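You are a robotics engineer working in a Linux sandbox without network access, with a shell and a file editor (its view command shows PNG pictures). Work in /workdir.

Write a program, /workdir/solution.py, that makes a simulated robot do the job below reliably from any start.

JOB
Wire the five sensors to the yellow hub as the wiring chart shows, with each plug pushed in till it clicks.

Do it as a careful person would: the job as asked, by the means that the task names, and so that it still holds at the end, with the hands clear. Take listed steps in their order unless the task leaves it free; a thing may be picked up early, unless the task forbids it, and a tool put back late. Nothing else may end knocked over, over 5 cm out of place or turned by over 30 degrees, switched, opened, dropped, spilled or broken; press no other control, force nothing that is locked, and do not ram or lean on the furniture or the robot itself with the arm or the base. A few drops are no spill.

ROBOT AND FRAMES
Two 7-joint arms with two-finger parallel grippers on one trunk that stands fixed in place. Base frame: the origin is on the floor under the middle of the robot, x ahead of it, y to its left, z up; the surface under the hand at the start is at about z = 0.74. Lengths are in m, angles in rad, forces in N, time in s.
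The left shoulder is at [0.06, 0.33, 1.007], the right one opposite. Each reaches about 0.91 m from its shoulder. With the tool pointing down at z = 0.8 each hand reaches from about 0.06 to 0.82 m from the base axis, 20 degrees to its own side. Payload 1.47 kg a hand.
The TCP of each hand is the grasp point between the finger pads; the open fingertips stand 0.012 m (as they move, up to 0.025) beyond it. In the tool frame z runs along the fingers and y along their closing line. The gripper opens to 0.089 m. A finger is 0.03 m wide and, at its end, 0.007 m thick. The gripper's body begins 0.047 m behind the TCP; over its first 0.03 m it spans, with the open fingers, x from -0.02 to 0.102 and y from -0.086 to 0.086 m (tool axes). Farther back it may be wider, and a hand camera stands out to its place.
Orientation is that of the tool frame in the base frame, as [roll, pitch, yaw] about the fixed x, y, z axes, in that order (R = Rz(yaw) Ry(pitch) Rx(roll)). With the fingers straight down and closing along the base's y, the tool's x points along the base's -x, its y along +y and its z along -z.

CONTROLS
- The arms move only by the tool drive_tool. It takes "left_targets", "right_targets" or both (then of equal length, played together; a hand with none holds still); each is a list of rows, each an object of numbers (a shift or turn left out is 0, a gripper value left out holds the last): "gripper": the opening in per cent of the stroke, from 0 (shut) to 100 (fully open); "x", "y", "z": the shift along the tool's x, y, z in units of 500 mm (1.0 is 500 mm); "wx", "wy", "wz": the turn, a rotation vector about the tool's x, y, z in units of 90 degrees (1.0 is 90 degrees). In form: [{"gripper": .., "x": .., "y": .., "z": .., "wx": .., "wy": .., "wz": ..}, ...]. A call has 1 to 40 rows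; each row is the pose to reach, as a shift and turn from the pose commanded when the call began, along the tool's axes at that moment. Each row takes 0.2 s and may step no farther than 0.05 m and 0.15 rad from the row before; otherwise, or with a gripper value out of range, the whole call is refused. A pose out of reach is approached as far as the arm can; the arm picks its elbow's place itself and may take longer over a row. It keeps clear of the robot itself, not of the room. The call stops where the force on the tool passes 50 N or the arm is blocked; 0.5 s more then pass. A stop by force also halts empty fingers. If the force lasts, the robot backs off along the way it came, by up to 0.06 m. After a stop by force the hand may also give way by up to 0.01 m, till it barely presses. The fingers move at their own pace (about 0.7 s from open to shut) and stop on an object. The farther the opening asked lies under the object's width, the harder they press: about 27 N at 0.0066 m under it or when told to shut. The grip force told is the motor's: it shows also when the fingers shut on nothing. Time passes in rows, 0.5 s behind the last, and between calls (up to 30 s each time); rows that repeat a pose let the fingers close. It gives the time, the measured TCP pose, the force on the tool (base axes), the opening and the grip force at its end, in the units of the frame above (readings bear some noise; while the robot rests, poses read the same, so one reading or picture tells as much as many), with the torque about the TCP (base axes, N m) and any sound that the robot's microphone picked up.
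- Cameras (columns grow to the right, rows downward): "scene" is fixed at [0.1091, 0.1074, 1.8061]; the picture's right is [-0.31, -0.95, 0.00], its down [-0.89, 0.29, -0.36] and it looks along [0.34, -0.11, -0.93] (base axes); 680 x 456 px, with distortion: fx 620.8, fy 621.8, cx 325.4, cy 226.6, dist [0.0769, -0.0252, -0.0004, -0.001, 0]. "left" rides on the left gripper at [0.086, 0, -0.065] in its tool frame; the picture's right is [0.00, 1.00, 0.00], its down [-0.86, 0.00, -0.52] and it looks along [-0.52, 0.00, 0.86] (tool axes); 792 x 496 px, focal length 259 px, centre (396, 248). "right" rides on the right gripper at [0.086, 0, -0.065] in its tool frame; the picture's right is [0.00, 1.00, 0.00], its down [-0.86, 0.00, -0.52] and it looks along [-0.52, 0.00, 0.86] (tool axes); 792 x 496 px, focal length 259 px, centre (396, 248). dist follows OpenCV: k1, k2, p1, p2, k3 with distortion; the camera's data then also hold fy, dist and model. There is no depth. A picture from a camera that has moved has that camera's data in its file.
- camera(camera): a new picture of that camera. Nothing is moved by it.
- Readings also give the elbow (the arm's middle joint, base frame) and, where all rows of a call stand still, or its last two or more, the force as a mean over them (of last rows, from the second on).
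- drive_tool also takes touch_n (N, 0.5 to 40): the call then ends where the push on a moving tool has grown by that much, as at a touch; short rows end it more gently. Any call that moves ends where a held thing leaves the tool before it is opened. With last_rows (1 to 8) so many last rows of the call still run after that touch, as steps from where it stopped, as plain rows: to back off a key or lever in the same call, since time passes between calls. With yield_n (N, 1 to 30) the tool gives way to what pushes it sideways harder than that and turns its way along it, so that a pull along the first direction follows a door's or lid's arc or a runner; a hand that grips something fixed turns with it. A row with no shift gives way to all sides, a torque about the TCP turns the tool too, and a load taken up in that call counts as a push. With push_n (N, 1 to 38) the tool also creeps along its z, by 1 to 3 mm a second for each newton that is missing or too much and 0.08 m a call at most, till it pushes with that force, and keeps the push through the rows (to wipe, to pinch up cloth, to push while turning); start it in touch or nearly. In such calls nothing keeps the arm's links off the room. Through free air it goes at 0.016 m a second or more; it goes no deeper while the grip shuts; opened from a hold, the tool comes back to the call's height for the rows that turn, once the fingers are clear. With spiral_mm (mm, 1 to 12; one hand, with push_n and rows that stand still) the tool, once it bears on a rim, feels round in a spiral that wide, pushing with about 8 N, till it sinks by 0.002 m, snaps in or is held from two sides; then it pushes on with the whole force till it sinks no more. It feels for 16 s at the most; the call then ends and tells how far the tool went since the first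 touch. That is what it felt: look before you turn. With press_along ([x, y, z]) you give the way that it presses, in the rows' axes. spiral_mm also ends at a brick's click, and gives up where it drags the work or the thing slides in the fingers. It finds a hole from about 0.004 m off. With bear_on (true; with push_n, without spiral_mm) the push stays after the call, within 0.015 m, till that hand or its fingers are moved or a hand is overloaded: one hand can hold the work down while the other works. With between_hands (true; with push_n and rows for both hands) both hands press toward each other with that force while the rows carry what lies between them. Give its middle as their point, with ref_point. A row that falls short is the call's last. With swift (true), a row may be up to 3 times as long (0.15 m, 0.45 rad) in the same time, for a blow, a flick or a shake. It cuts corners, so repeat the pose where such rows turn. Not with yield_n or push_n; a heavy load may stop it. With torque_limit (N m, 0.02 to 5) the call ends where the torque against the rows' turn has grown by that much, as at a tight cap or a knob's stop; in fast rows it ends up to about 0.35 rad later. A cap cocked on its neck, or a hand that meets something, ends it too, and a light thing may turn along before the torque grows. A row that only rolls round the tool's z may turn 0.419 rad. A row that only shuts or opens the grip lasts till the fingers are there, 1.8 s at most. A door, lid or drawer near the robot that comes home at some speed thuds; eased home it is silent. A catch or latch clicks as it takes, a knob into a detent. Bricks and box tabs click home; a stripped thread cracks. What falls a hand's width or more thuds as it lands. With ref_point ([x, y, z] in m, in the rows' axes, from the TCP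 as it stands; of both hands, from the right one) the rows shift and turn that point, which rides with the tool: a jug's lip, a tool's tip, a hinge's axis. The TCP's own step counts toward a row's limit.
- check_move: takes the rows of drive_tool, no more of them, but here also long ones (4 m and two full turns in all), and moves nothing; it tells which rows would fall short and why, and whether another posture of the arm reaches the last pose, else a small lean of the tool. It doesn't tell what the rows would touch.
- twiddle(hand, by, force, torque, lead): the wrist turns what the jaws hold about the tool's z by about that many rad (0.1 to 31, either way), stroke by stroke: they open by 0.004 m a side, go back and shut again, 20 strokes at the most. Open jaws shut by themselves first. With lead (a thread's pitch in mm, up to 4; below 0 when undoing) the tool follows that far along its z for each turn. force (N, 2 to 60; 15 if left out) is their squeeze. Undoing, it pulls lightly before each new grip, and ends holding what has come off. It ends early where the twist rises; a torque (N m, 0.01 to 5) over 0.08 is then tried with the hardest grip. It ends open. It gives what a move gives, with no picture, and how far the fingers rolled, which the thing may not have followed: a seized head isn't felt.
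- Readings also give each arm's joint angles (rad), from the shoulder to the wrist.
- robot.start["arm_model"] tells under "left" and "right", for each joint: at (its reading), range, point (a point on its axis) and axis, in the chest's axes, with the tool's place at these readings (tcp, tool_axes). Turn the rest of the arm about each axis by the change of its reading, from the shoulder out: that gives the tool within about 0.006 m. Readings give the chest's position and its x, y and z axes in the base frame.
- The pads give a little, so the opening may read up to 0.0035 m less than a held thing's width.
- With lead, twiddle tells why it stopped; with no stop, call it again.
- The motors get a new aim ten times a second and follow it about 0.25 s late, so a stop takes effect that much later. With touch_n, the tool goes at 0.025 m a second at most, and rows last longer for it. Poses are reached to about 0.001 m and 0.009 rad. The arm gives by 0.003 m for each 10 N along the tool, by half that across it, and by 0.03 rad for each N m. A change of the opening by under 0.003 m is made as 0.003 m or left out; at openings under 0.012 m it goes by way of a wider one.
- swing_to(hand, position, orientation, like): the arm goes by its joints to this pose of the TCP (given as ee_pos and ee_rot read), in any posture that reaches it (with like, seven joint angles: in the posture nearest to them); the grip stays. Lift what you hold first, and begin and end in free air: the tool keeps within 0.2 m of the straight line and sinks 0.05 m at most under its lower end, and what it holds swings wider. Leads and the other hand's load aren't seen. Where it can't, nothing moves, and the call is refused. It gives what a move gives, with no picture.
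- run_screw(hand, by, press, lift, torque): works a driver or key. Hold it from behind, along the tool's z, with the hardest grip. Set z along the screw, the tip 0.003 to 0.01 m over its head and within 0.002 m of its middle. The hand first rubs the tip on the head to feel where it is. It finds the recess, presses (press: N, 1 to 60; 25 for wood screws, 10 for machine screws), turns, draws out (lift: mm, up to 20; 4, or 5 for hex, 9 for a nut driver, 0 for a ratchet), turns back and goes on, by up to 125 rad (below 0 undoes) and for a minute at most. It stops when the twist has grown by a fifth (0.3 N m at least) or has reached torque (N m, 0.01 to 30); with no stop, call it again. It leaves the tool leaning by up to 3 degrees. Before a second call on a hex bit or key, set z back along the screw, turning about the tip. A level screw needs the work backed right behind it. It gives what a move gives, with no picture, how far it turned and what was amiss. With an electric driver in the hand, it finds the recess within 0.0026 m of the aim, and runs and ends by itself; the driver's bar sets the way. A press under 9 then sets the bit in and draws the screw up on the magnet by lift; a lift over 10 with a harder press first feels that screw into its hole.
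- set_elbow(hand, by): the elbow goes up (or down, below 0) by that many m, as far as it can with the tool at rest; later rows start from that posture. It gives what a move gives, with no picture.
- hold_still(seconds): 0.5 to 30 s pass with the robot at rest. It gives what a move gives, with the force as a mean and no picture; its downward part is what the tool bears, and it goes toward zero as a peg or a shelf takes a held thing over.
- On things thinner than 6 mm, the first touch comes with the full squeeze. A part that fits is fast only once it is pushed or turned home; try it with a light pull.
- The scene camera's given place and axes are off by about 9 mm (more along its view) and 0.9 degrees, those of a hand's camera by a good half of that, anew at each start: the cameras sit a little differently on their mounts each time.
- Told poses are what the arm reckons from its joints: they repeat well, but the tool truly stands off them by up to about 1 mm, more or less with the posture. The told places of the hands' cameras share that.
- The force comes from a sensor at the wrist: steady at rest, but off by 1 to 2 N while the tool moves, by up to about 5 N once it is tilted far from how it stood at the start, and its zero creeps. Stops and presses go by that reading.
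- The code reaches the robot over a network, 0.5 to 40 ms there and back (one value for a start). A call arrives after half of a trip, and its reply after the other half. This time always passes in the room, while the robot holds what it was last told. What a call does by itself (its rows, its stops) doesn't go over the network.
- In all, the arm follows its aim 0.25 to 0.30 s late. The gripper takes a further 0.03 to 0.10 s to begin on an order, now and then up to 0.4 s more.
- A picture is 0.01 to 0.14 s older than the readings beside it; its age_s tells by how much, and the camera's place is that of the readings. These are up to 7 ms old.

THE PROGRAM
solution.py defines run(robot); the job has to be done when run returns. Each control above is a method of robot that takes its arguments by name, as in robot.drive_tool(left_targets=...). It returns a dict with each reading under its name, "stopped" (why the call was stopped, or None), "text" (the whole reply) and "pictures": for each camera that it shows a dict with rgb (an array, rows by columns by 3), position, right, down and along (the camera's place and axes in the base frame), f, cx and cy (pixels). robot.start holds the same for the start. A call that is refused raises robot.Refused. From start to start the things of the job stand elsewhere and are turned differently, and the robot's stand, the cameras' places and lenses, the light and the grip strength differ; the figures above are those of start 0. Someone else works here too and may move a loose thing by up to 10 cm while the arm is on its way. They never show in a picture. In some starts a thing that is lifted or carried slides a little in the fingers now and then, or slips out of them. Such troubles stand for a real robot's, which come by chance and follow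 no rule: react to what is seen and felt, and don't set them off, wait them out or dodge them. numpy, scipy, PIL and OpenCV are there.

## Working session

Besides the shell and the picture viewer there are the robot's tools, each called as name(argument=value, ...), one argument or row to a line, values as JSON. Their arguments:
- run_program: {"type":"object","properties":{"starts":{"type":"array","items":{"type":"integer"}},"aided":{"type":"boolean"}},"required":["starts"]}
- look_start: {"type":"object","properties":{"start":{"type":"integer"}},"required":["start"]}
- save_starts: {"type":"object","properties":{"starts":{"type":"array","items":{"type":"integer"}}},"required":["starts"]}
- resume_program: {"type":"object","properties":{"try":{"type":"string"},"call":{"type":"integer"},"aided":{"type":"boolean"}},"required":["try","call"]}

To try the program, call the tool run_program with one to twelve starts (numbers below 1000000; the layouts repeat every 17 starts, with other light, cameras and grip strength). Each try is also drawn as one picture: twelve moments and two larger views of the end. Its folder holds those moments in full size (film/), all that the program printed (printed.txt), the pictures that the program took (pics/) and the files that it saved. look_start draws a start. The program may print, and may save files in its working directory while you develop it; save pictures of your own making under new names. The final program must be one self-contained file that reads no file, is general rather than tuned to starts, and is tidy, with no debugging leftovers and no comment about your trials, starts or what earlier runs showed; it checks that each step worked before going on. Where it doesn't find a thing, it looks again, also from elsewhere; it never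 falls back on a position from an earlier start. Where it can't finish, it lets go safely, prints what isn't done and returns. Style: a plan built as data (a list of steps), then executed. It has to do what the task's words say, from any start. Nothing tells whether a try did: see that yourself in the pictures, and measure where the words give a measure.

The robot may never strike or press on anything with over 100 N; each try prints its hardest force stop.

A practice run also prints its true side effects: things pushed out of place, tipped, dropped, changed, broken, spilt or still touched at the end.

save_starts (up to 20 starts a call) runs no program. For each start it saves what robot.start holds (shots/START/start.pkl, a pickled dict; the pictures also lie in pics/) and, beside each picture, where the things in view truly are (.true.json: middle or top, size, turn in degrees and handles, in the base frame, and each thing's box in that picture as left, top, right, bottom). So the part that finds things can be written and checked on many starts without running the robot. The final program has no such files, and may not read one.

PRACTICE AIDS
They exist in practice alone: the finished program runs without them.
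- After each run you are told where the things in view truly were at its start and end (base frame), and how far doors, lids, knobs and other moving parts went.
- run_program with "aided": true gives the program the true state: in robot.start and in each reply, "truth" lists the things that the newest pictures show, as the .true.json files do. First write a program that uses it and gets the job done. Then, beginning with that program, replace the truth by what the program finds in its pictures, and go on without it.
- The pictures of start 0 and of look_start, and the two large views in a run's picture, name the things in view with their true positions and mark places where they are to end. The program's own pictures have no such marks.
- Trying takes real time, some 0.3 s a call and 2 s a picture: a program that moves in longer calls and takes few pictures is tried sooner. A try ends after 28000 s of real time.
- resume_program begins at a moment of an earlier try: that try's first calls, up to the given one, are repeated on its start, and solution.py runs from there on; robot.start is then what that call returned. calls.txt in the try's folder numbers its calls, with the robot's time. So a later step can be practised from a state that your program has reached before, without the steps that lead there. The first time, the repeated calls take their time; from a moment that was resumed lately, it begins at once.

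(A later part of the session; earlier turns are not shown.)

```bash
cd /workdir; ls; ls dev dev/src; wc -l dev/src/*; cat dev/lg.sh; cat dev/build.sh
```

```text
dev
pics
runs
shots
solution.py
start0
tmp
dev:
build.sh
cal.pkl
cal2.pkl
ds.py
ed.py
h.py
kin.py
lg.sh
lib0.py
old_f_steps.py
src
t_cal.py
t_col.py
t_dry.py
t_edge.py
t_fing.py
t_fp.py
t_hub.py
t_lay.py
t_model.py
t_p.py
t_q.py
t_reach.py
t_sock.py
t_v1.py
t_v2.py
t_v3.py
t_v4.py
t_v5.py
vis.py
z_exp.py
z_ins.py
z_pos.py

dev/src:
a_base.py
b_arm.py
c_world.py
d1_view.py
d2_board.py
d3_chart.py
d4_plugs.py
e_plan.py
f1_cell.py
f2_survey.py
f3_wiring.py
g_run.py
z_e1.py
z_e2.py
z_e3.py
z_head.py
z_sur.py
  104 dev/src/a_base.py
  166 dev/src/b_arm.py
  120 dev/src/c_world.py
   87 dev/src/d1_view.py
  119 dev/src/d2_board.py
   79 dev/src/d3_chart.py
  167 dev/src/d4_plugs.py
  173 dev/src/e_plan.py
  101 dev/src/f1_cell.py
   87 dev/src/f2_survey.py
  218 dev/src/f3_wiring.py
   51 dev/src/g_run.py
   48 dev/src/z_e1.py
   23 dev/src/z_e2.py
   17 dev/src/z_e3.py
   81 dev/src/z_head.py
   17 dev/src/z_sur.py
 1658 total
#!/bin/bash
# lg.sh run start : condensed log
grep -v "  pic\|NOT DONE\|     t=\|^left_\|^right\|^chest" /workdir/runs/$1_start$2/log.txt | sed -n '6,$p' | sed 's/from the left//; s/ 0.747\]/]/g; s/, 0.74[78]\]/]/g; s/ r0 / /g' | cut -c1-${3:-170}
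#!/bin/bash
# usage: build.sh tail.py  -> /workdir/solution.py
cd /workdir/dev/src; cat [a-g]*_*.py "$@" > /workdir/solution.py; python3 -m py_compile /workdir/solution.py && wc -l /workdir/solution.py; rm -rf /workdir/__pycache__
```

```bash
cd /workdir/dev/src; cat a_base.py b_arm.py c_world.py
```

```text
"""Wire five sensors to the yellow hub as the wiring chart shows.

Every hand pose used here keeps the closing line level, so it is given by a place, a heading (where
the hand camera stands, seen from the fingers) and a lean (fingers toward the camera's side if > 0).
"""
from dataclasses import dataclass, field, replace
from functools import cached_property

import cv2
import numpy as np
from scipy.ndimage import gaussian_filter1d, map_coordinates
from scipy.optimize import least_squares, linear_sum_assignment
from scipy.spatial import KDTree
from scipy.spatial.transform import Rotation

UP = np.array([0.0, 0.0, 1.0])
TABLE = 0.74
HEADINGS = np.radians(np.arange(0.0, 360.0, 10.0))

# The plug, measured from its tip.
PLUG_RADIUS = 0.0075
NUT = (0.011, 0.023)
SEATED_DEPTH = 0.011

# The board in its own frame: the origin lies under the middle port, x points away from the robot.
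ROW = np.arange(2.0, -3.0, -1.0)
SOCKETS = np.array([(-0.1097, 0.068 * k, 0.788) for k in ROW] + [(0.0, 0.05 * k, 0.7835) for k in ROW])
LABELS = np.array([(-0.1685, 0.068 * k, 0.7487) for k in ROW] + [(-0.0228, 0.05 * k, 0.7746) for k in ROW])
LABEL_HALVES = [(0.009, 0.0265)] * 5 + [(0.009, 0.0095)] * 5
PLATE = (-0.194, 0.035, -0.18, 0.18, 0.7485)
HUB = (-0.038, 0.016, -0.133, 0.133, 0.775)
SENSORS = [(-0.146, -0.095, y - 0.016, y + 0.016, 0.781) for y in SOCKETS[:5, 1]]

# The hand in its tool frame.
STROKE = 0.089
FINGER_END = 0.0253
FINGER_HALF = 0.015


class Trouble(Exception):
    """A move or a check did not work out."""


def unit(v):
    v = np.asarray(v, float)
    return v / np.linalg.norm(v, axis=-1, keepdims=True)


def turn(vector):
    return Rotation.from_rotvec(vector).as_matrix()


def wrap(angle):
    return (angle + np.pi) % (2 * np.pi) - np.pi


def level(heading):
    """The level unit vector of a heading."""
    return np.stack([np.cos(heading), np.sin(heading), np.zeros_like(heading)], -1)


def bearing(v):
    return np.arctan2(v[..., 1], v[..., 0])


def frame(heading, lean):
    """The tool's axes as columns."""
    heading, lean = np.broadcast_arrays(np.asarray(heading, float), np.asarray(lean, float))
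    ahead, s, c = level(heading), np.sin(lean)[..., None], np.cos(lean)[..., None]
    x, z = c * ahead + s * UP, s * ahead - c * UP
    return np.stack([x, np.cross(z, x), z], -1)


def angles(axes):
    """Heading and lean of the tool's axes."""
    return wrap(bearing(axes[..., 1]) + np.pi / 2), np.arctan2(axes[..., 2, 0], -axes[..., 2, 2])


def apply(axes, v):
    return np.einsum("...ij,...j->...i", axes, v)


def grid(*ranges):
    return np.stack(np.meshgrid(*ranges, indexing="ij"), -1).reshape(-1, len(ranges))


def spread(low, high, step):
    return np.linspace(low, high, int(np.ceil((high - low) / step)) + 1)


def climb(score, start, steps, halvings=4):
    """Pattern search: the parameters near start with the best score, and that score."""
    best, steps = np.array(start, float), np.array(steps, float)
    moves = grid(*[[0, -1, 1] if step else [0] for step in steps])
    for _ in range(60):
        scores = score(best + moves * steps)
        best += moves[scores.argmax()] * steps
        if scores.argmax() == 0:
            steps, halvings = steps / 2, halvings - 1
            if halvings < 0:
                break
    return best, scores.max()


# ---------------------------------------------------------------- arms

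class Chain:
    """Kinematics of one arm, for many postures at once."""

    REST = np.array([0.5, 0.3, -0.3, 1.7, 0.0, 1.3, 0.0])
    STIFFNESS = np.array([0.3, 0.1, 0.6, 0.0, 0.3, 0.05, 0.0])
    MARGIN_LOW = np.array([0.4, 0.4, 0.4, 1.05, 0.4, 0.4, 0.35])
    MARGIN_HIGH = np.array([0.4, 0.4, 0.4, 0.4, 0.4, 0.4, 0.35])

    def __init__(self, start, side):
        model = start["arm_model"][side]
        chest, origin = np.array(start["chest axes"], float).T, np.array(start["chest position"], float)
        self.at = np.array(model["at"])
        self.low, self.high = np.array(model["range"]).T
        self.points = np.array(model["point"]) @ chest.T + origin
        self.axes = unit(np.array(model["axis"]) @ chest.T)
        self.tcp = chest @ model["tcp"] + origin
        self.tool = Rotation.from_matrix(chest @ np.array(model["tool_axes"]).T).as_matrix()
        self.skew = np.array([np.cross(np.eye(3), axis) for axis in self.axes])

    def forward(self, q):
        """Tool place, tool axes, joint places and joint axes."""
        d = np.atleast_2d(q) - self.at
        rot, shift = np.tile(np.eye(3), (len(d), 1, 1)), np.zeros((len(d), 3))
        points, axes = np.empty((2, len(d), 7, 3))
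        s, c = np.sin(d)[..., None, None], 1 - np.cos(d)[..., None, None]
        for i, skew in enumerate(self.skew):
            points[:, i], axes[:, i] = rot @ self.points[i] + shift, rot @ self.axes[i]
            rot = rot @ (np.eye(3) + s[:, i] * skew + c[:, i] * (skew @ skew))
            shift = points[:, i] - rot @ self.points[i]
        return rot @ self.tcp + shift, rot @ self.tool, points, axes

    def excess(self, q):
        return q - np.clip(q, self.low + self.MARGIN_LOW, self.high - self.MARGIN_HIGH)

    def solve(self, places, axes, seeds, rounds=32):
        """Postures that reach the poses, and their strain (infinite where a pose is out of reach)."""
        q = np.array(np.broadcast_to(seeds, (len(places), 7)), float)
        for k in range(rounds):
            tcp, tool, points, hinges = self.forward(q)
            twist = Rotation.from_matrix(axes @ tool.transpose(0, 2, 1)).as_rotvec()
            miss = np.hstack([places - tcp, 0.2 * twist])
            columns = np.concatenate([np.cross(hinges, tcp[:, None] - points), 0.2 * hinges], 2)
            jacobian = columns.transpose(0, 2, 1)
            pull = (0.4 * self.STIFFNESS * (self.REST - q) - self.excess(q)) * (k < rounds - 6)
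            rest = (miss - apply(jacobian, pull))[..., None]
            step = pull + (columns @ np.linalg.solve(jacobian @ columns + 2e-4 * np.eye(6), rest))[..., 0]
            step *= np.minimum(1, 0.4 / (np.abs(step).max(1, keepdims=True) + 1e-9))
            q = np.clip(q + step, self.low + 0.08, self.high - 0.08)
        strain = (self.STIFFNESS * (q - self.REST) ** 2 + 12 * self.excess(q) ** 2).sum(1)
        return q, np.where(np.linalg.norm(miss, axis=1) < 0.001, strain, np.inf)

    def within_reach(self, places, axes, seeds):
        """The places, drawn toward the shoulder as far as it takes to keep the elbow bent, and their postures."""
        for _ in range(12):
            q = self.solve(places, axes, seeds)[0]
            stretched = q[:, 3:4] < 0.8
            if not stretched.any():
                break
            places = places + 0.012 * stretched * unit((self.points[1] - places) * [1, 1, 0])
        return places, q

    def postures(self, places, axes):
        """Two postures a pose, one for each way round that the wrist may roll: index, posture, strain."""
        index = np.repeat(np.arange(len(places)), 2)
        seeds = np.tile(self.REST, (len(index), 1))
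        seeds[:, 6] = np.tile([-2.2, 2.2], len(places))
        q, strain = self.solve(places[index], axes[index], seeds)
        keep = np.isfinite(strain)
        keep[1::2] &= ~keep[::2] | (np.abs(q[1::2] - q[::2]).max(1) > 0.5)
        return index[keep], q[keep], strain[keep]

    def yaw_between(self, a, b):
        """How far the heading turns on the way from one posture to another."""
        headings = np.unwrap(angles(self.forward(np.linspace(a, b, 16))[1])[0])
        return headings[-1] - headings[0]


class Arm:
    """One arm with its gripper."""

    def __init__(self, robot, side, readings):
        self.robot, self.side, self.readings = robot, side, readings
        self.sign = 1 if side == "left" else -1
        self.chain = Chain(robot.start, side)
        self.sounds = []
        self.mount = np.zeros(6)
        self.cast = table_cast(View(robot.start["pictures"][side]))

    def read(self, name):
        return np.array(self.readings[f"{self.side}_{name}"], float)

    @property
    def place(self):
        return self.read("ee_pos")

    @property
    def axes(self):
        return Rotation.from_euler("xyz", self.read("ee_rot")).as_matrix()

    @property
    def joints(self):
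        return self.read("joint angles")

    def call(self, control, **arguments):
        try:
            reply = getattr(self.robot, control)(**arguments)
        except self.robot.Refused as refusal:
            raise Trouble(f"{control} was refused: {refusal}") from None
        self.readings.update(reply)
        self.sounds.append(str(reply.get("heard") or ""))
        return reply

    def send(self, rows, **options):
        return self.call("drive_tool", **{f"{self.side}_targets": rows}, **options)

    def drive(self, *poses, step=0.04, swivel=0.13, opening=None, **options):
        """Go through (place, axes) poses in straight lines. Returns why it stopped early, or None."""
        path, place, axes = [], self.place, self.axes
        for goal, goal_axes in poses:
            twist = Rotation.from_matrix(axes.T @ goal_axes).as_rotvec()
            count = int(max(np.linalg.norm(goal - place) / step, np.linalg.norm(twist) / swivel)) + 1
            path += [(place + (goal - place) * t, axes @ turn(twist * t)) for t in np.arange(1, count + 1) / count]
            place, axes = goal, goal_axes
        for first in range(0, len(path), 40):
            origin, inverse = self.place, self.axes.T
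            rows = []
            for place, axes in path[first:first + 40]:
                twist = Rotation.from_matrix(inverse @ axes).as_rotvec()
                values = np.r_[inverse @ (place - origin) / 0.5, twist / (np.pi / 2)]
                rows.append(dict(zip(("x", "y", "z", "wx", "wy", "wz"), values.tolist())))
            if opening is not None:
                rows[0]["gripper"] = 100 * opening / STROKE
            stopped = self.send(rows, **options)["stopped"]
            if stopped:
                return stopped
        return None

    def go(self, *poses, **options):
        """Like drive, but the last pose has to be reached."""
        stopped = self.drive(*poses, **options)
        if np.linalg.norm(self.place - poses[-1][0]) > 0.006:
            raise Trouble(f"the {self.side} hand fell short ({stopped})")

    def shift(self, *offsets, **options):
        return self.drive(*[(self.place + offset, self.axes) for offset in offsets], **options)

    def swing(self, q):
        (place,), (axes,), _, _ = self.chain.forward(q)
        self.call("swing_to", hand=self.side, position=place.tolist(), like=q.tolist(),
                  orientation=Rotation.from_matrix(axes).as_euler("xyz").tolist())
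        if np.linalg.norm(self.place - place) > 0.015:
            raise Trouble(f"the {self.side} arm did not finish its swing")

    def grip(self, opening):
        self.send([{"gripper": 100 * opening / STROKE}])

    def heard(self, sound, since):
        return any(sound in sounds for sounds in self.sounds[since:])

    @property
    def holds_plug(self):
        return 0.011 < self.read("width") < 0.0175 and self.read("gripper_force") > 0.7


# ---------------------------------------------------------------- the things

@dataclass(eq=False)
class Plug:
    """Where a plug's tip is and which way it points."""
    tip: np.ndarray
    way: np.ndarray
    hue: float = 0.0
    match: float = 1.0

    def at(self, s):
        return self.tip - np.asarray(s)[..., None] * self.way

    @property
    def middle(self):
        return self.at(0.028)

    @property
    def flat(self):
        return abs(self.way[2]) + abs(self.tip[2] - TABLE - PLUG_RADIUS) < 1e-6

    def __getitem__(self, index):
        return Plug(self.tip[index], self.way[index], self.hue)

    def move_to(self, other):
        self.tip, self.way = other.tip, other.way

    def balls(self):
        return np.column_stack([self.at(spread(0.004, 0.05, 0.008)), np.full(7, PLUG_RADIUS)])

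    def gaps(self, points, length=0.05):
        """How far each point lies from the axis between the tip and the given length, seen from above."""
        way, offsets = self.way[..., None, :2], points[:, :2] - self.tip[..., None, :2]
        along = np.clip((offsets * way).sum(-1, keepdims=True), -length, 0)
        return np.linalg.norm(offsets - along * way, axis=-1)


@dataclass(eq=False)
class Lead:
    """A lead: its loose plugs and the spots of table that it covers as last seen, and the sockets that it is in."""
    hue: float
    loose: list
    spots: np.ndarray = field(default_factory=lambda: np.zeros((0, 3)))
    sockets: list = field(default_factory=list)


@dataclass
class Board:
    x: float
    y: float
    yaw: float

    def world(self, points):
        return np.asarray(points) @ turn(self.yaw * UP).T + [self.x, self.y, 0]

    def local(self, points):
        return (np.asarray(points) - [self.x, self.y, 0]) @ turn(self.yaw * UP)

    def socket(self, index):
        return self.world(SOCKETS[index])

    def seated(self, index):
        return Plug(self.socket(index) - SEATED_DEPTH * UP, -UP)

    def balls(self):
        """The board's top faces and sockets as rows of x, y, z and radius."""
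        tops = [grid(spread(x0, x1, 0.016), spread(y0, y1, 0.016), [z]) for x0, x1, y0, y1, z in [PLATE, HUB] + SENSORS]
        tops = np.vstack(tops)
        return np.vstack([np.column_stack([self.world(tops), np.zeros(len(tops))]),
                          np.column_stack([self.world(SOCKETS - 0.006 * UP), np.full(10, 0.007)])])

    def gap(self, points):
        """How far points lie from the plate, seen from above."""
        xy = self.local(points)[..., :2]
        return np.linalg.norm(xy - np.clip(xy, PLATE[0:4:2], PLATE[1:4:2]), axis=-1)


def hand_boxes(opening):
    """The hand as boxes (low and high corners) in the half y > 0 of its tool frame."""
    h = opening / 2
    return np.array([
        [(-FINGER_HALF, h, 0.0), (FINGER_HALF, h + 0.009, FINGER_END)],
        [(-FINGER_HALF, h, -0.02), (FINGER_HALF, h + 0.017, 0.0)],
        [(-0.018, -1, -0.035), (0.018, h + 0.032, -0.02)],
        [(-0.022, -1, -0.08), (0.022, 0.055 + 0.7 * h, -0.035)],
        [(-0.038, -1, -0.15), (0.038, 0.055, -0.08)],
        [(-0.060, -1, -0.14), (0.0, 0.03, -0.095)],
        [(0.070, -1, -0.082), (0.102, 0.02, -0.049)],
        [(0.030, -1, -0.125), (0.092, 0.015, -0.075)],
        [(-0.048, -1, -0.29), (0.048, 0.055, -0.15)]])


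def clearance(places, axes, opening, balls, reach=0.06):
    """The gap, up to reach, between the hand at each pose and the nearest ball, or between its body and the table."""
    boxes = hand_boxes(opening).astype(np.float32)
    sinks = np.minimum(*(axes[:, None, 2, ::2] * boxes[2:, corner, ::2] for corner in (0, 1))).sum(2).min(1)
    gaps = np.minimum(reach, places[:, 2] + sinks - TABLE)
    for i, (place, tool) in enumerate(zip(places, axes)):
        local = ((balls[:, :3] - place) @ tool).astype(np.float32)
        local[:, 1] = np.abs(local[:, 1])
        near = (local < [0.102 + reach, 0.09 + reach, FINGER_END + reach]).all(1) & (local[:, 0] > -0.06 - reach)
        if near.any():
            local = local[near, None]
            distance = np.linalg.norm(local - np.clip(local, boxes[:, 0], boxes[:, 1]), axis=2).min(1)
            gaps[i] = min(gaps[i], (distance - balls[near, 3]).min())
    return gaps


def arm_clearance(chain, q, balls):
    """The gap between forearm and wrist in each posture and the table or the nearest of the balls."""
    points = chain.forward(q)[2]
    along = np.linspace(0, 1, 6)[:, None]
    bones = points[:, None, 3] * (1 - along) + points[:, None, 5] * along
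    gaps = bones[..., 2].min(1) - TABLE
    high = balls[balls[:, 2] > TABLE + 0.06, :3]
    if len(high):
        gaps = np.minimum(gaps, np.linalg.norm(bones[:, :, None] - high, axis=3).min((1, 2)))
    return gaps - 0.065
```

```bash
cd /workdir/dev/src; cat d1_view.py d2_board.py d3_chart.py d4_plugs.py
```

```text
# ---------------------------------------------------------------- pictures

FREE_ROWS = 278  # the fingers never show above this row of a hand camera's picture


class View:
    """A hand camera's picture with the pose it was taken from; mount corrects how the camera sits."""

    def __init__(self, picture, tool=None, mount=np.zeros(6), neutral=np.zeros(2)):
        self.rgb = np.asarray(picture["rgb"], np.float32)
        self.told_place = np.array(picture["position"], float)
        self.told_axes = np.column_stack([picture[name] for name in ("right", "down", "along")])
        self.focal, self.centre = picture["f"], np.array([picture["cx"], picture["cy"]], float)
        self.tool, self.neutral = tool, neutral
        self.remount(mount)

    def remount(self, mount):
        self.place, self.axes = self.told_place + self.told_axes @ mount[:3], self.told_axes @ turn(mount[3:])
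        return self

    def project(self, points):
        local = (points - self.place) @ self.axes
        return self.centre + self.focal * local[..., :2] / np.maximum(local[..., 2:], 1e-4)

    def rays(self, pixels):
        """Directions through pixels, scaled to unit depth."""
        flat = (np.asarray(pixels, float) - self.centre) / self.focal
        return flat @ self.axes[:, :2].T + self.axes[:, 2]

    def on_level(self, pixels, z):
        rays = self.rays(pixels)
        return self.place + rays * (z - self.place[2]) / np.minimum(rays[..., 2:], -1e-3)

    def shows(self, points, rows=FREE_ROWS):
        pixels = self.project(points)
        return ((pixels > 2) & (pixels < [self.rgb.shape[1] - 3, rows])).all(-1)

    def sample(self, image, points):
        return map_coordinates(image, np.moveaxis(self.project(points)[..., ::-1], -1, 0), order=1)

    def patch(self, image, middle, first, second, halves, step):
        """A rectified piece of a plane, and its points."""
        a, b = (np.arange(-round(half / step), round(half / step) + 1) * step for half in halves)
        points = middle + a[:, None, None] * first + b[:, None] * second
        return self.sample(image, points), points

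    @cached_property
    def red(self):
        return np.ascontiguousarray(self.rgb[..., 0])

    @cached_property
    def logs(self):
        return np.log(cv2.GaussianBlur(self.rgb, (0, 0), 0.6) + 10)

    @cached_property
    def light(self):
        return self.logs.mean(2)

    @cached_property
    def chroma(self):
        """Red and blue against green, as complex numbers: the angle is the hue, the size the vividness."""
        cast = self.logs[..., ::2] - self.logs[..., 1:2] - self.neutral.astype(np.float32)
        return cast[..., 0] + 1j * cast[..., 1]

    def coloured(self, hue, least=0.2):
        """From 0 to 1: how surely each pixel has this hue."""
        turned = self.chroma * np.complex64(np.exp(-1j * hue))
        return np.clip((turned.real - least) / 0.3, 0, 1) * np.clip((0.42 - np.abs(np.angle(turned))) / 0.2, 0, 1)


def table_cast(view):
    """The chroma halfway between the table's and plain grey, from a view in which the table prevails."""
    logs = view.logs[view.light > np.percentile(view.light, 60)]
    return np.median(logs[:, ::2] - logs[:, 1:2], axis=0) + [-0.03, 0.07]


def edge(profile, step, around, reach, blur):
    """The offset from a profile's middle of its steepest rise within reach of around, or None."""
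    slope = gaussian_filter1d(profile, blur / step, order=1)
    offsets = (np.arange(len(slope)) - (len(slope) - 1) / 2) * step
    inside = np.flatnonzero(np.abs(offsets - around) < reach)
    k = inside[slope[inside].argmax()]
    if k in (inside[0], inside[-1]) or slope[k] <= 0:
        return None
    return offsets[k] + 0.5 * step * (slope[k - 1] - slope[k + 1]) / (slope[k - 1] - 2 * slope[k] + slope[k + 1])


# ---------------------------------------------------------------- finding the board

YELLOW = np.radians(-84)


def rough_board(views):
    """The board's pose from the yellow bar of its hub, or None."""
    step = 0.004
    xs, ys = np.arange(0.25, 1.0, step), np.arange(-0.6, 0.6, step)
    points = grid(xs, ys, [HUB[4] - 0.003]).reshape(len(xs), len(ys), 3)
    yellow = np.max([view.sample(view.coloured(YELLOW), points) for view in views], axis=0)
    u, v = np.mgrid[-50:51, -50:51] * step
    best = 0.3, None
    for yaw in np.radians(np.arange(-50, 51, 2)):
        a, b = np.abs(u * np.cos(yaw) + v * np.sin(yaw)), np.abs(v * np.cos(yaw) - u * np.sin(yaw))
        bar, around = (a < 0.028) & (b < 0.135), (a < 0.06) & (b < 0.17) & ((a > 0.036) | (b > 0.143))
        fit = cv2.filter2D(yellow, -1, (bar / bar.sum() - around / around.sum()).astype(np.float32))
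        i, j = np.unravel_index(fit.argmax(), fit.shape)
        if fit[i, j] > best[0]:
            best = fit[i, j], Board(xs[i] + 0.012 * np.cos(yaw), ys[j] + 0.012 * np.sin(yaw), yaw)
    return best[1]


def label_shifts(view, board, slack):
    """Where each dark label shows, as a shift from its expected place; NaN for those not found."""
    step, (ahead, left, _) = 0.001, turn(board.yaw * UP).T
    fits = []
    for middle, halves in zip(board.world(LABELS), LABEL_HALVES):
        n, m = (round(half / step) for half in halves)
        image, points = view.patch(view.red, middle, ahead, left, ((n + 36) * step, (m + 36) * step), step)
        image = cv2.morphologyEx(np.log(image + 15), cv2.MORPH_OPEN, np.ones((5, 5)))
        u, v = np.mgrid[-n - 4:n + 5, -m - 4:m + 5]
        out = np.maximum(np.abs(u) - n, np.abs(v) - m)
        contrasts = []
        for side in (u >= n - 3, -u >= n - 3, v >= m - 3, -v >= m - 3):
            outer = side & (out > 0) & (out < 4) & ((np.abs(u) <= n) | (np.abs(v) <= m))
            inner = side & (out < 0) & (out > -3)
            kernel = (outer / outer.sum() - inner / inner.sum()).astype(np.float32)
            contrasts.append(cv2.matchTemplate(image, kernel, cv2.TM_CCORR))
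        whole = cv2.erode(view.shows(points).astype(np.uint8), np.ones(u.shape, np.uint8))[n + 4:-n - 4, m + 4:-m - 4]
        fits.append(np.maximum(np.mean(contrasts, 0) + np.min(contrasts, 0), 0) * whole)
    votes = sum(cv2.GaussianBlur(cv2.dilate(np.minimum(fit, 1.5), np.ones((slack, slack))), (0, 0), 2) for fit in fits)
    cells = np.moveaxis(np.indices(votes.shape), 0, -1)
    near = np.linalg.norm(cells - cells.reshape(-1, 2)[votes.argmax()], axis=2) <= slack
    shifts = np.full((len(fits), 3), np.nan)
    for shift, fit in zip(shifts, fits):
        if (fit * near).max() > 0.4:
            shift[:] = (cells.reshape(-1, 2)[(fit * near).argmax()] - 32) * step @ np.array([ahead, left])
    return shifts


def label_pixels(view, board, slack):
    """The pixel of each label's middle, from its four edges; NaN for those not found."""
    step, reach, (ahead, left, _) = 0.00025, 0.003, turn(board.yaw * UP).T
    pixels, rim = np.full((len(LABELS), 2), np.nan), 28
    for pixel, middle, halves in zip(pixels, board.world(LABELS) + label_shifts(view, board, slack), LABEL_HALVES):
        if np.isnan(middle[0]):
            continue
        image, points = view.patch(view.red, middle, ahead, left, np.add(halves, 0.005), step)
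        profiles = np.percentile(image[:, rim:-rim], 15, axis=1), np.percentile(image[rim:-rim], 30, axis=0)
        sides = [edge(sign * profile, step, sign * half, reach, 0.0005)
                 for profile, half in zip(profiles, halves) for sign in (-1, 1)]
        if None in sides or not view.shows(points[16:-16, 16:-16]).all():
            continue
        sides = np.reshape(sides, (2, 2))
        if (np.abs(sides[:, 1] - sides[:, 0] - np.multiply(2, halves)) < [0.003, 0.005]).all():
            pixel[:] = view.project(middle + sides.mean(1) @ np.array([ahead, left]))
    return pixels


FINGER_CORNERS = np.array([(FINGER_HALF, -0.0517, 0.0101), (FINGER_HALF, 0.0517, 0.0101)])  # of the open hand


def finger_pixels(views):
    """The pixels of the open fingers' outer corners, from the brightest that the views show around them."""
    view, brightest = views[0], np.max([view.red for view in views], axis=0)
    place, axes = view.tool
    pixels, step = np.full((2, 2), np.nan), 0.0001
    for pixel, corner in zip(pixels, FINGER_CORNERS):
        middle, onward, outward = place + axes @ corner, axes[:, 2], axes[:, 1] * np.sign(corner[1])
        image, _ = view.patch(brightest, middle, onward, outward, (0.01, 0.01), step)
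        end = edge(image[:, 50:80].mean(1), step, 0, 0.005, 0.0004)
        if end is not None:
            row = round(100 + end / step)
            side = edge(image[row - 40:row - 15].mean(0), step, 0, 0.003, 0.0004)
            if side is not None:
                pixel[:] = view.project(middle + end * onward + side * outward)
    return pixels


def calibrate(views, board):
    """The board's pose and each hand camera's mount from lists of views, one list a hand; None if in doubt."""
    shots = [(hand, view) for hand, own in enumerate(views) for view in own]
    x = np.r_[board.x, board.y, board.yaw, np.zeros(12 + 3 * len(shots))]

    def mounted(x):
        return [view.remount(x[3 + 6 * hand:9 + 6 * hand]) for hand, view in shots]

    def misses(x):
        marks = Board(*x[:3]).world(LABELS)
        parts = [view.project(marks + slip) - seen for view, slip, seen in zip(mounted(x), x[15:].reshape(-1, 3), labels)]
        parts += [(own[0].project(own[0].tool[0] + FINGER_CORNERS @ own[0].tool[1].T) - seen) / 2
                  for own, seen in zip(views, fingers)]
        priors = x[3:15] / np.tile([0.005, 0.005, 0.01, 0.01, 0.01, 0.01], 2), x[15:] / 0.0005
        return np.concatenate([np.nan_to_num(np.vstack(parts).ravel()) / 0.2, *priors])

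    fingers = np.full((2, 2, 2), np.nan)
    for slack in (13, 9, 7):
        labels = np.array([label_pixels(view, Board(*x[:3]), slack) for view in mounted(x)])
        if slack < 9:
            fingers = [finger_pixels(own) for own in views]
        x = least_squares(misses, x, loss="soft_l1", x_scale=0.001).x
    agree = (np.abs(misses(x)[:labels.size]).reshape(labels.shape) < 4).all(2) & np.isfinite(labels[..., 0])
    hands = np.array([hand for hand, _ in shots])
    if min(agree[hands == hand].sum() for hand in (0, 1)) < 12:
        return None
    return Board(*x[:3]), x[3:15].reshape(2, 6)


# ---------------------------------------------------------------- finding and reading the chart

SHEET = (0.21, 0.316)  # half its width, and its length up the slope
SHEET_LEAN = np.radians(34)
LINES = 0.0485 + 0.0395 * np.arange(5)


def on_sheet(pose, across, upward):
    """Points of the sheet; its pose is the x and y of the middle of its lower edge, and its yaw."""
    pose = np.asarray(pose)[..., None, :]
    back, foot = level(pose[..., 2]), pose * [1, 1, 0] + TABLE * UP
    slope = back * np.sin(SHEET_LEAN) + UP * np.cos(SHEET_LEAN)
    return foot + np.asarray(across)[:, None] * np.cross(back, UP) + np.asarray(upward)[:, None] * slope


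def ink(image, size):
    """How much darker each pixel is than the paper around it."""
    return 1 - (image + 10) / (cv2.morphologyEx(image, cv2.MORPH_CLOSE, np.ones((size, size))) + 10)


def chart_pose(view, board):
    """The pose at which the sheet's five lines of word, arrow and digit fit the picture, or None."""
    shaft = spread(-0.045, 0.075, 0.03)
    groups = [(shaft, [0], 1), (shaft, [-0.011, 0.011], -1), ([0.086], [-0.002, 0.002], 0.3), ([0.108, 0.155], [0], -0.4),
              ([0.122, 0.13], [-0.008, 0.008], 0.3), ([-0.17, -0.155, -0.14], [-0.006, 0.006], 0.3), ([-0.062], [0], -0.2)]
    marks = [(x, line + dy, weight / len(xs) / len(dys) / 5) for xs, dys, weight in groups
             for x in xs for dy in dys for line in LINES]
    marks += [(x, line, -0.2 / len(shaft)) for x in shaft for line in (2 * LINES[0] - LINES[1], 2 * LINES[4] - LINES[3])]
    across, upward, weights = np.array(marks).T
    dark = ink(view.red, 11)
    poses = [board.x, board.y, board.yaw] + grid(spread(0.02, 0.36, 0.005), spread(-0.27, 0.27, 0.02), spread(-0.7, 0.7, 0.05))

    def score(blur):
        image = cv2.GaussianBlur(dark, (0, 0), blur)
        return lambda poses: view.sample(image, on_sheet(poses, across, upward)) @ weights

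    fine = score(1.0)
    fits = [climb(fine, pose, [0.003, 0.008, 0.03]) for pose in poses[np.argsort(-score(2.0)(poses))[:100]]]
    pose, match = max(fits, key=lambda fit: fit[1])
    return pose if match > 0.2 else None


def chart_balls(pose):
    return np.pad(on_sheet(pose, *grid(spread(-SHEET[0], SHEET[0], 0.02), spread(0, SHEET[1], 0.02)).T), ((0, 0), (0, 1)))


def lettering(strokes):
    """The writing in a picture of strokes, cut to its box and brought to a standard size, level and contrast."""
    count, parts, stats, _ = cv2.connectedComponentsWithStats((strokes > 0.5 * np.percentile(strokes, 99)).astype(np.uint8))
    tall = np.flatnonzero((stats[:, 3] > 0.42 * len(strokes)) & (stats[:, 3] < len(strokes)) & (np.arange(count) > 0))
    x, y, width, height = cv2.boundingRect(np.isin(parts, tall).astype(np.uint8))
    if not width:
        return np.zeros(24 * 96)
    image = cv2.GaussianBlur(cv2.resize(strokes[y:y + height, x:x + width], (96, 24)), (0, 0), 1.2).ravel()
    return unit(image - image.mean())


def chart_ports(view, pose, board_views, board):
    """For each sensor, the socket of the port that the chart gives it; None unless every line reads clearly."""
    foot, right, slope = on_sheet(pose, [0, 1, 0], [0, 0, 1])
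    written = [lettering(ink(view.patch(view.red, on_sheet(pose, [x], [line])[0], foot - slope, right - foot,
                                        (0.021, half), 0.0005)[0], 31))
               for x, half in ((-0.13, 0.074), (0.13, 0.028)) for line in LINES]
    ahead, left, _ = turn(board.yaw * UP).T
    likeness = np.full((10, 10), -1.0)
    for seen in board_views:
        for k, (middle, halves) in enumerate(zip(board.world(LABELS), LABEL_HALVES)):
            image, points = seen.patch(seen.red, middle, -ahead, -left, np.subtract(halves, 0.0008), 0.00025)
            if seen.shows(points).all():
                likeness[k] = np.maximum(likeness[k], written @ lettering(image - np.percentile(image, 10)))
    orders = []
    for block in (likeness[:5, :5], likeness[5:, 5:]):
        lines = linear_sum_assignment(-block)[1]
        if (block.argmax(1) != lines).any() or block.max(1).min() < 0.6:
            return None
        orders.append(lines)
    return 5 + np.argsort(orders[1])[orders[0]]


# ---------------------------------------------------------------- finding plugs

def plug_pattern():
    """Sample points of a plug: distance from the tip, offset sideways and toward the eye, and weights."""
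    body, tail = np.arange(24.5, 40, 2.5), [49, 52, 55]
    groups = [(grid(body, [-6, -3, 0, 3, 6], [7.5]), 0.30, 0), (grid([24.5], [-4, 0, 4], [7.5]), 0.15, 0),
              (grid(tail, [-1, 1], [3]), 0.15, 0), (grid([44], [-3.5, 3.5], [5.5]), 0.05, 0),
              (grid([21.3], [-4, 0, 4], [7.5]), -0.15, 0), (grid([13, 16, 19], [-5, 0, 5], [7.5]), -0.15, 0),
              (grid(body, [-9.5, 9.5], [7.5]), -0.25, 0), (grid(tail, [-5.5, 5.5], [3]), -0.15, 0),
              (grid([2, 5, 8], [-2.5, 2.5], [4.5]), -0.1, 0.15), (grid([2, 5], [-8, 8], [4.5]), 0, -0.1)]
    s, side, radius = np.vstack([points for points, _, _ in groups]).T / 1000
    weights = np.vstack([np.tile([colour, dark], (len(points), 1)) / len(points) for points, colour, dark in groups])
    return s, side, np.sqrt(np.maximum(radius ** 2 - side ** 2, 0)), weights.T / 0.8


PATTERN = plug_pattern()


def posed(params):
    """Plugs from rows of the body's x, y, z, heading and rise."""
    way = level(params[..., 3]) * np.cos(params[..., 4:]) + UP * np.sin(params[..., 4:])
    return Plug(params[..., :3] + 0.033 * way, way)


def plug_score(views, hue):
    """A function that rates rows of plug parameters by how well the views bear them out, up to about 1."""
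    s, side, toward, weights = PATTERN
    masks = [(cv2.GaussianBlur(view.coloured(hue), (0, 0), 0.8),
              np.clip((np.percentile(view.light[::4, ::4], 75) - view.light - 0.2) / 0.5, 0, 1)) for view in views]

    def score(params):
        plugs, total = posed(params), 0
        for view, images in zip(views, masks):
            across = unit(np.cross(plugs.way, view.place - params[:, :3]))[:, None]
            way = plugs.way[:, None]
            points = plugs.tip[:, None] - s[:, None] * way + side[:, None] * across + toward[:, None] * np.cross(across, way)
            total = total + sum(view.sample(image, points) @ weight for image, weight in zip(images, weights))
        return total / len(views)
    return score


def blobs(view, hue):
    """Pixels in the middle of patches of this hue that are about as thick as a plug's body near the table."""
    mask = cv2.morphologyEx((view.coloured(hue) > 0.4).astype(np.uint8), cv2.MORPH_CLOSE, np.ones((3, 3)))
    thickness = cv2.GaussianBlur(cv2.distanceTransform(mask, cv2.DIST_L2, 5), (0, 0), 1)
    pixels = np.argwhere((thickness > 2.2) & (thickness == cv2.dilate(thickness, np.ones((9, 9)))))[:, ::-1]
    depth = (view.on_level(pixels, TABLE + PLUG_RADIUS) - view.place) @ view.axes[:, 2]
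    radius = thickness[pixels[:, 1], pixels[:, 0]] * depth / view.focal
    return pixels[(radius > 0.0045) & (radius < 0.0125) & (depth < 0.6)]


def distinct(plugs):
    kept = []
    for plug in sorted(plugs, key=lambda plug: -plug.match):
        if all(np.linalg.norm(plug.at(0.033) - other.at(0.033)) > 0.0125 for other in kept):
            kept.append(plug)
    return kept


def fit_plug(score, trials, steps):
    """The plug that fits best, starting from the best of the trials."""
    params, match = climb(score, trials[score(trials).argmax()], steps, 3)
    return replace(posed(params), match=match)


FLAT_STEPS, FREE_STEPS = [0.0012, 0.0012, 0, 0.08, 0], [0.0012, 0.0012, 0.002, 0.08, 0.12]


def plug_trials(middles, rises):
    turns = grid(HEADINGS, rises, [-0.004, 0, 0.004])
    return np.vstack([np.column_stack([middle + turns[:, 2:] * level(turns[:, 0]), turns[:, :2]]) for middle in middles])


def lying_plugs(view, hue, board):
    """The plugs of this hue that seem to lie flat on the table, each with the hue that it shows, the surest first."""
    score, plugs = plug_score([view], hue), []
    for middle in view.on_level(blobs(view, hue), TABLE + PLUG_RADIUS):
        if board.gap(middle) > 0:
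            plug = fit_plug(score, plug_trials([middle], [0]), FLAT_STEPS)
            plug.hue = np.angle(view.sample(view.chroma, plug.at(np.array([0.028, 0.033, 0.038])) + 0.005 * UP).mean())
            plugs.append(plug)
    return distinct([plug for plug in plugs if plug.match > 0.55])


def leads_in(view, board):
    """The leads that lie in a view with both of their plugs."""
    hues = {round(plug.hue, 1) for hue in np.radians(np.arange(0, 360, 15)) for plug in lying_plugs(view, hue, board)}
    plugs, leads = distinct([plug for hue in hues for plug in lying_plugs(view, hue, board)]), []
    while plugs:
        alike = [plug for plug in plugs if abs(wrap(plug.hue - plugs[0].hue)) < 0.25]
        plugs = [plug for plug in plugs if plug not in alike]
        if len(alike) > 1 and alike[0].match + alike[1].match > 1.36:
            leads.append(Lead(alike[0].hue + wrap(alike[1].hue - alike[0].hue) / 2, alike[:2]))
    return leads


def plugs_in_space(views, hue, board, seated):
    """The plugs of this hue but the seated ones that two views agree on, wherever they lie or hang, the surest first."""
    score, plugs, done = plug_score(views, hue), [], []
    heights = TABLE + PLUG_RADIUS + np.arange(0, 0.085, 0.004)
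    for view, other in (views, views[::-1]):
        mask = cv2.GaussianBlur(other.coloured(hue), (0, 0), 2.5)
        for pixel in blobs(view, hue):
            middles = view.on_level(pixel, heights[:, None])
            if any(np.linalg.norm(middles[:, None] - plug.balls()[2:, :3], axis=2).min() < 0.01 for plug in seated):
                continue
            agreement = other.sample(mask, middles)
            best = np.argsort(-agreement)[:4]
            if agreement.max() < 0.6 or any(np.linalg.norm(middles[best[0]] - middle) < 0.007 for middle in done):
                continue
            done.append(middles[best[0]])
            plug = fit_plug(score, plug_trials(middles[best], np.radians([-80, -55, -30, -12, 0, 12, 30])), FREE_STEPS)
            if plug.middle[2] < TABLE + 0.014 and board.gap(plug.at(np.array([0, 0.05]))).min() > 0:
                flat = fit_plug(score, plug_trials(middles[:1], [0]), FLAT_STEPS)
                plug = flat if flat.match > plug.match - 0.06 else plug
            plugs.append(plug)
    return distinct([plug for plug in plugs if plug.match > (0.55 if plug.flat else 0.62)])


def closer_look(view, hue, plug):
    """A plug's pose made more exact by a near view, or None where it is not as expected."""
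    start = np.r_[plug.at(0.033), bearing(plug.way), np.arcsin(plug.way[2])]
    trials = start + grid(*[spread(-0.006, 0.006, 0.003)] * 2, [0], [-0.15, 0, 0.15], [0])
    seen = fit_plug(plug_score([view], hue), trials, FLAT_STEPS)
    return seen if seen.match > 0.5 and np.linalg.norm(seen.middle - plug.middle) < 0.008 else None


def covered_spots(views, hue, board):
    """Points of the table beside the board that show this hue in all the views."""
    points = board.world(grid(spread(-0.26, 0.2, 0.002), spread(-0.6, 0.6, 0.002), [TABLE + 0.003]))
    points = points[np.min([view.sample(view.coloured(hue, 0.15), points) for view in views], axis=0) > 0.25]
    return np.unique(np.round(points[board.gap(points) > 0] / 0.004), axis=0) * 0.004


def held_plug(view, hue, expected):
    """The plug in the fingers, in tool axes, from where its coloured body begins; None if it does not show so."""
    place, axes = view.tool
    plug, step = Plug(place + axes @ expected.tip, axes @ expected.way), 0.0002
    across = axes[:, 1]
    face = PLUG_RADIUS * np.cross(plug.way, across)
    face *= np.sign(face @ axes[:, 0])
    image, _ = view.patch(view.coloured(hue), plug.at(NUT[1]) + face, -plug.way, across, (0.02, 0.0045), step)
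    profile = np.median(image, axis=1)
    slide = edge(profile, step, 0, 0.011, 0.0008)
    if slide is None:
        return None
    k = round(len(profile) / 2 + slide / step)
    if profile[k + 10:k + 40].mean() - profile[k - 40:k - 10].mean() < 0.5:
        return None
    return Plug(expected.at(slide), expected.way)


def socket_hole(view, top):
    """Where the socket's dark hole shows inside its bright ring, or None."""
    step, ahead, left = 0.0002, level(0.0), level(np.pi / 2)
    image, points = view.patch(view.light, top, ahead, left, (0.0102, 0.0102), step)
    u, v = np.mgrid[-31:32, -31:32] * step
    radius, sector = np.hypot(u, v), np.floor(np.arctan2(v, u) / np.pi * 2) % 4
    contrasts = []
    for k in range(4):
        hole, ring = ((sector == k) & (np.abs(radius - middle) < 0.0007) for middle in (0.0039, 0.0055))
        contrasts.append(cv2.matchTemplate(image, (ring / ring.sum() - hole / hole.sum()).astype(np.float32), cv2.TM_CCORR))
    fit = np.mean(contrasts, 0) + np.min(contrasts, 0)
    i, j = np.unravel_index(fit.argmax(), fit.shape)
    return points[31 + i, 31 + j] if np.min(contrasts, 0)[i, j] > 0.06 else None
```

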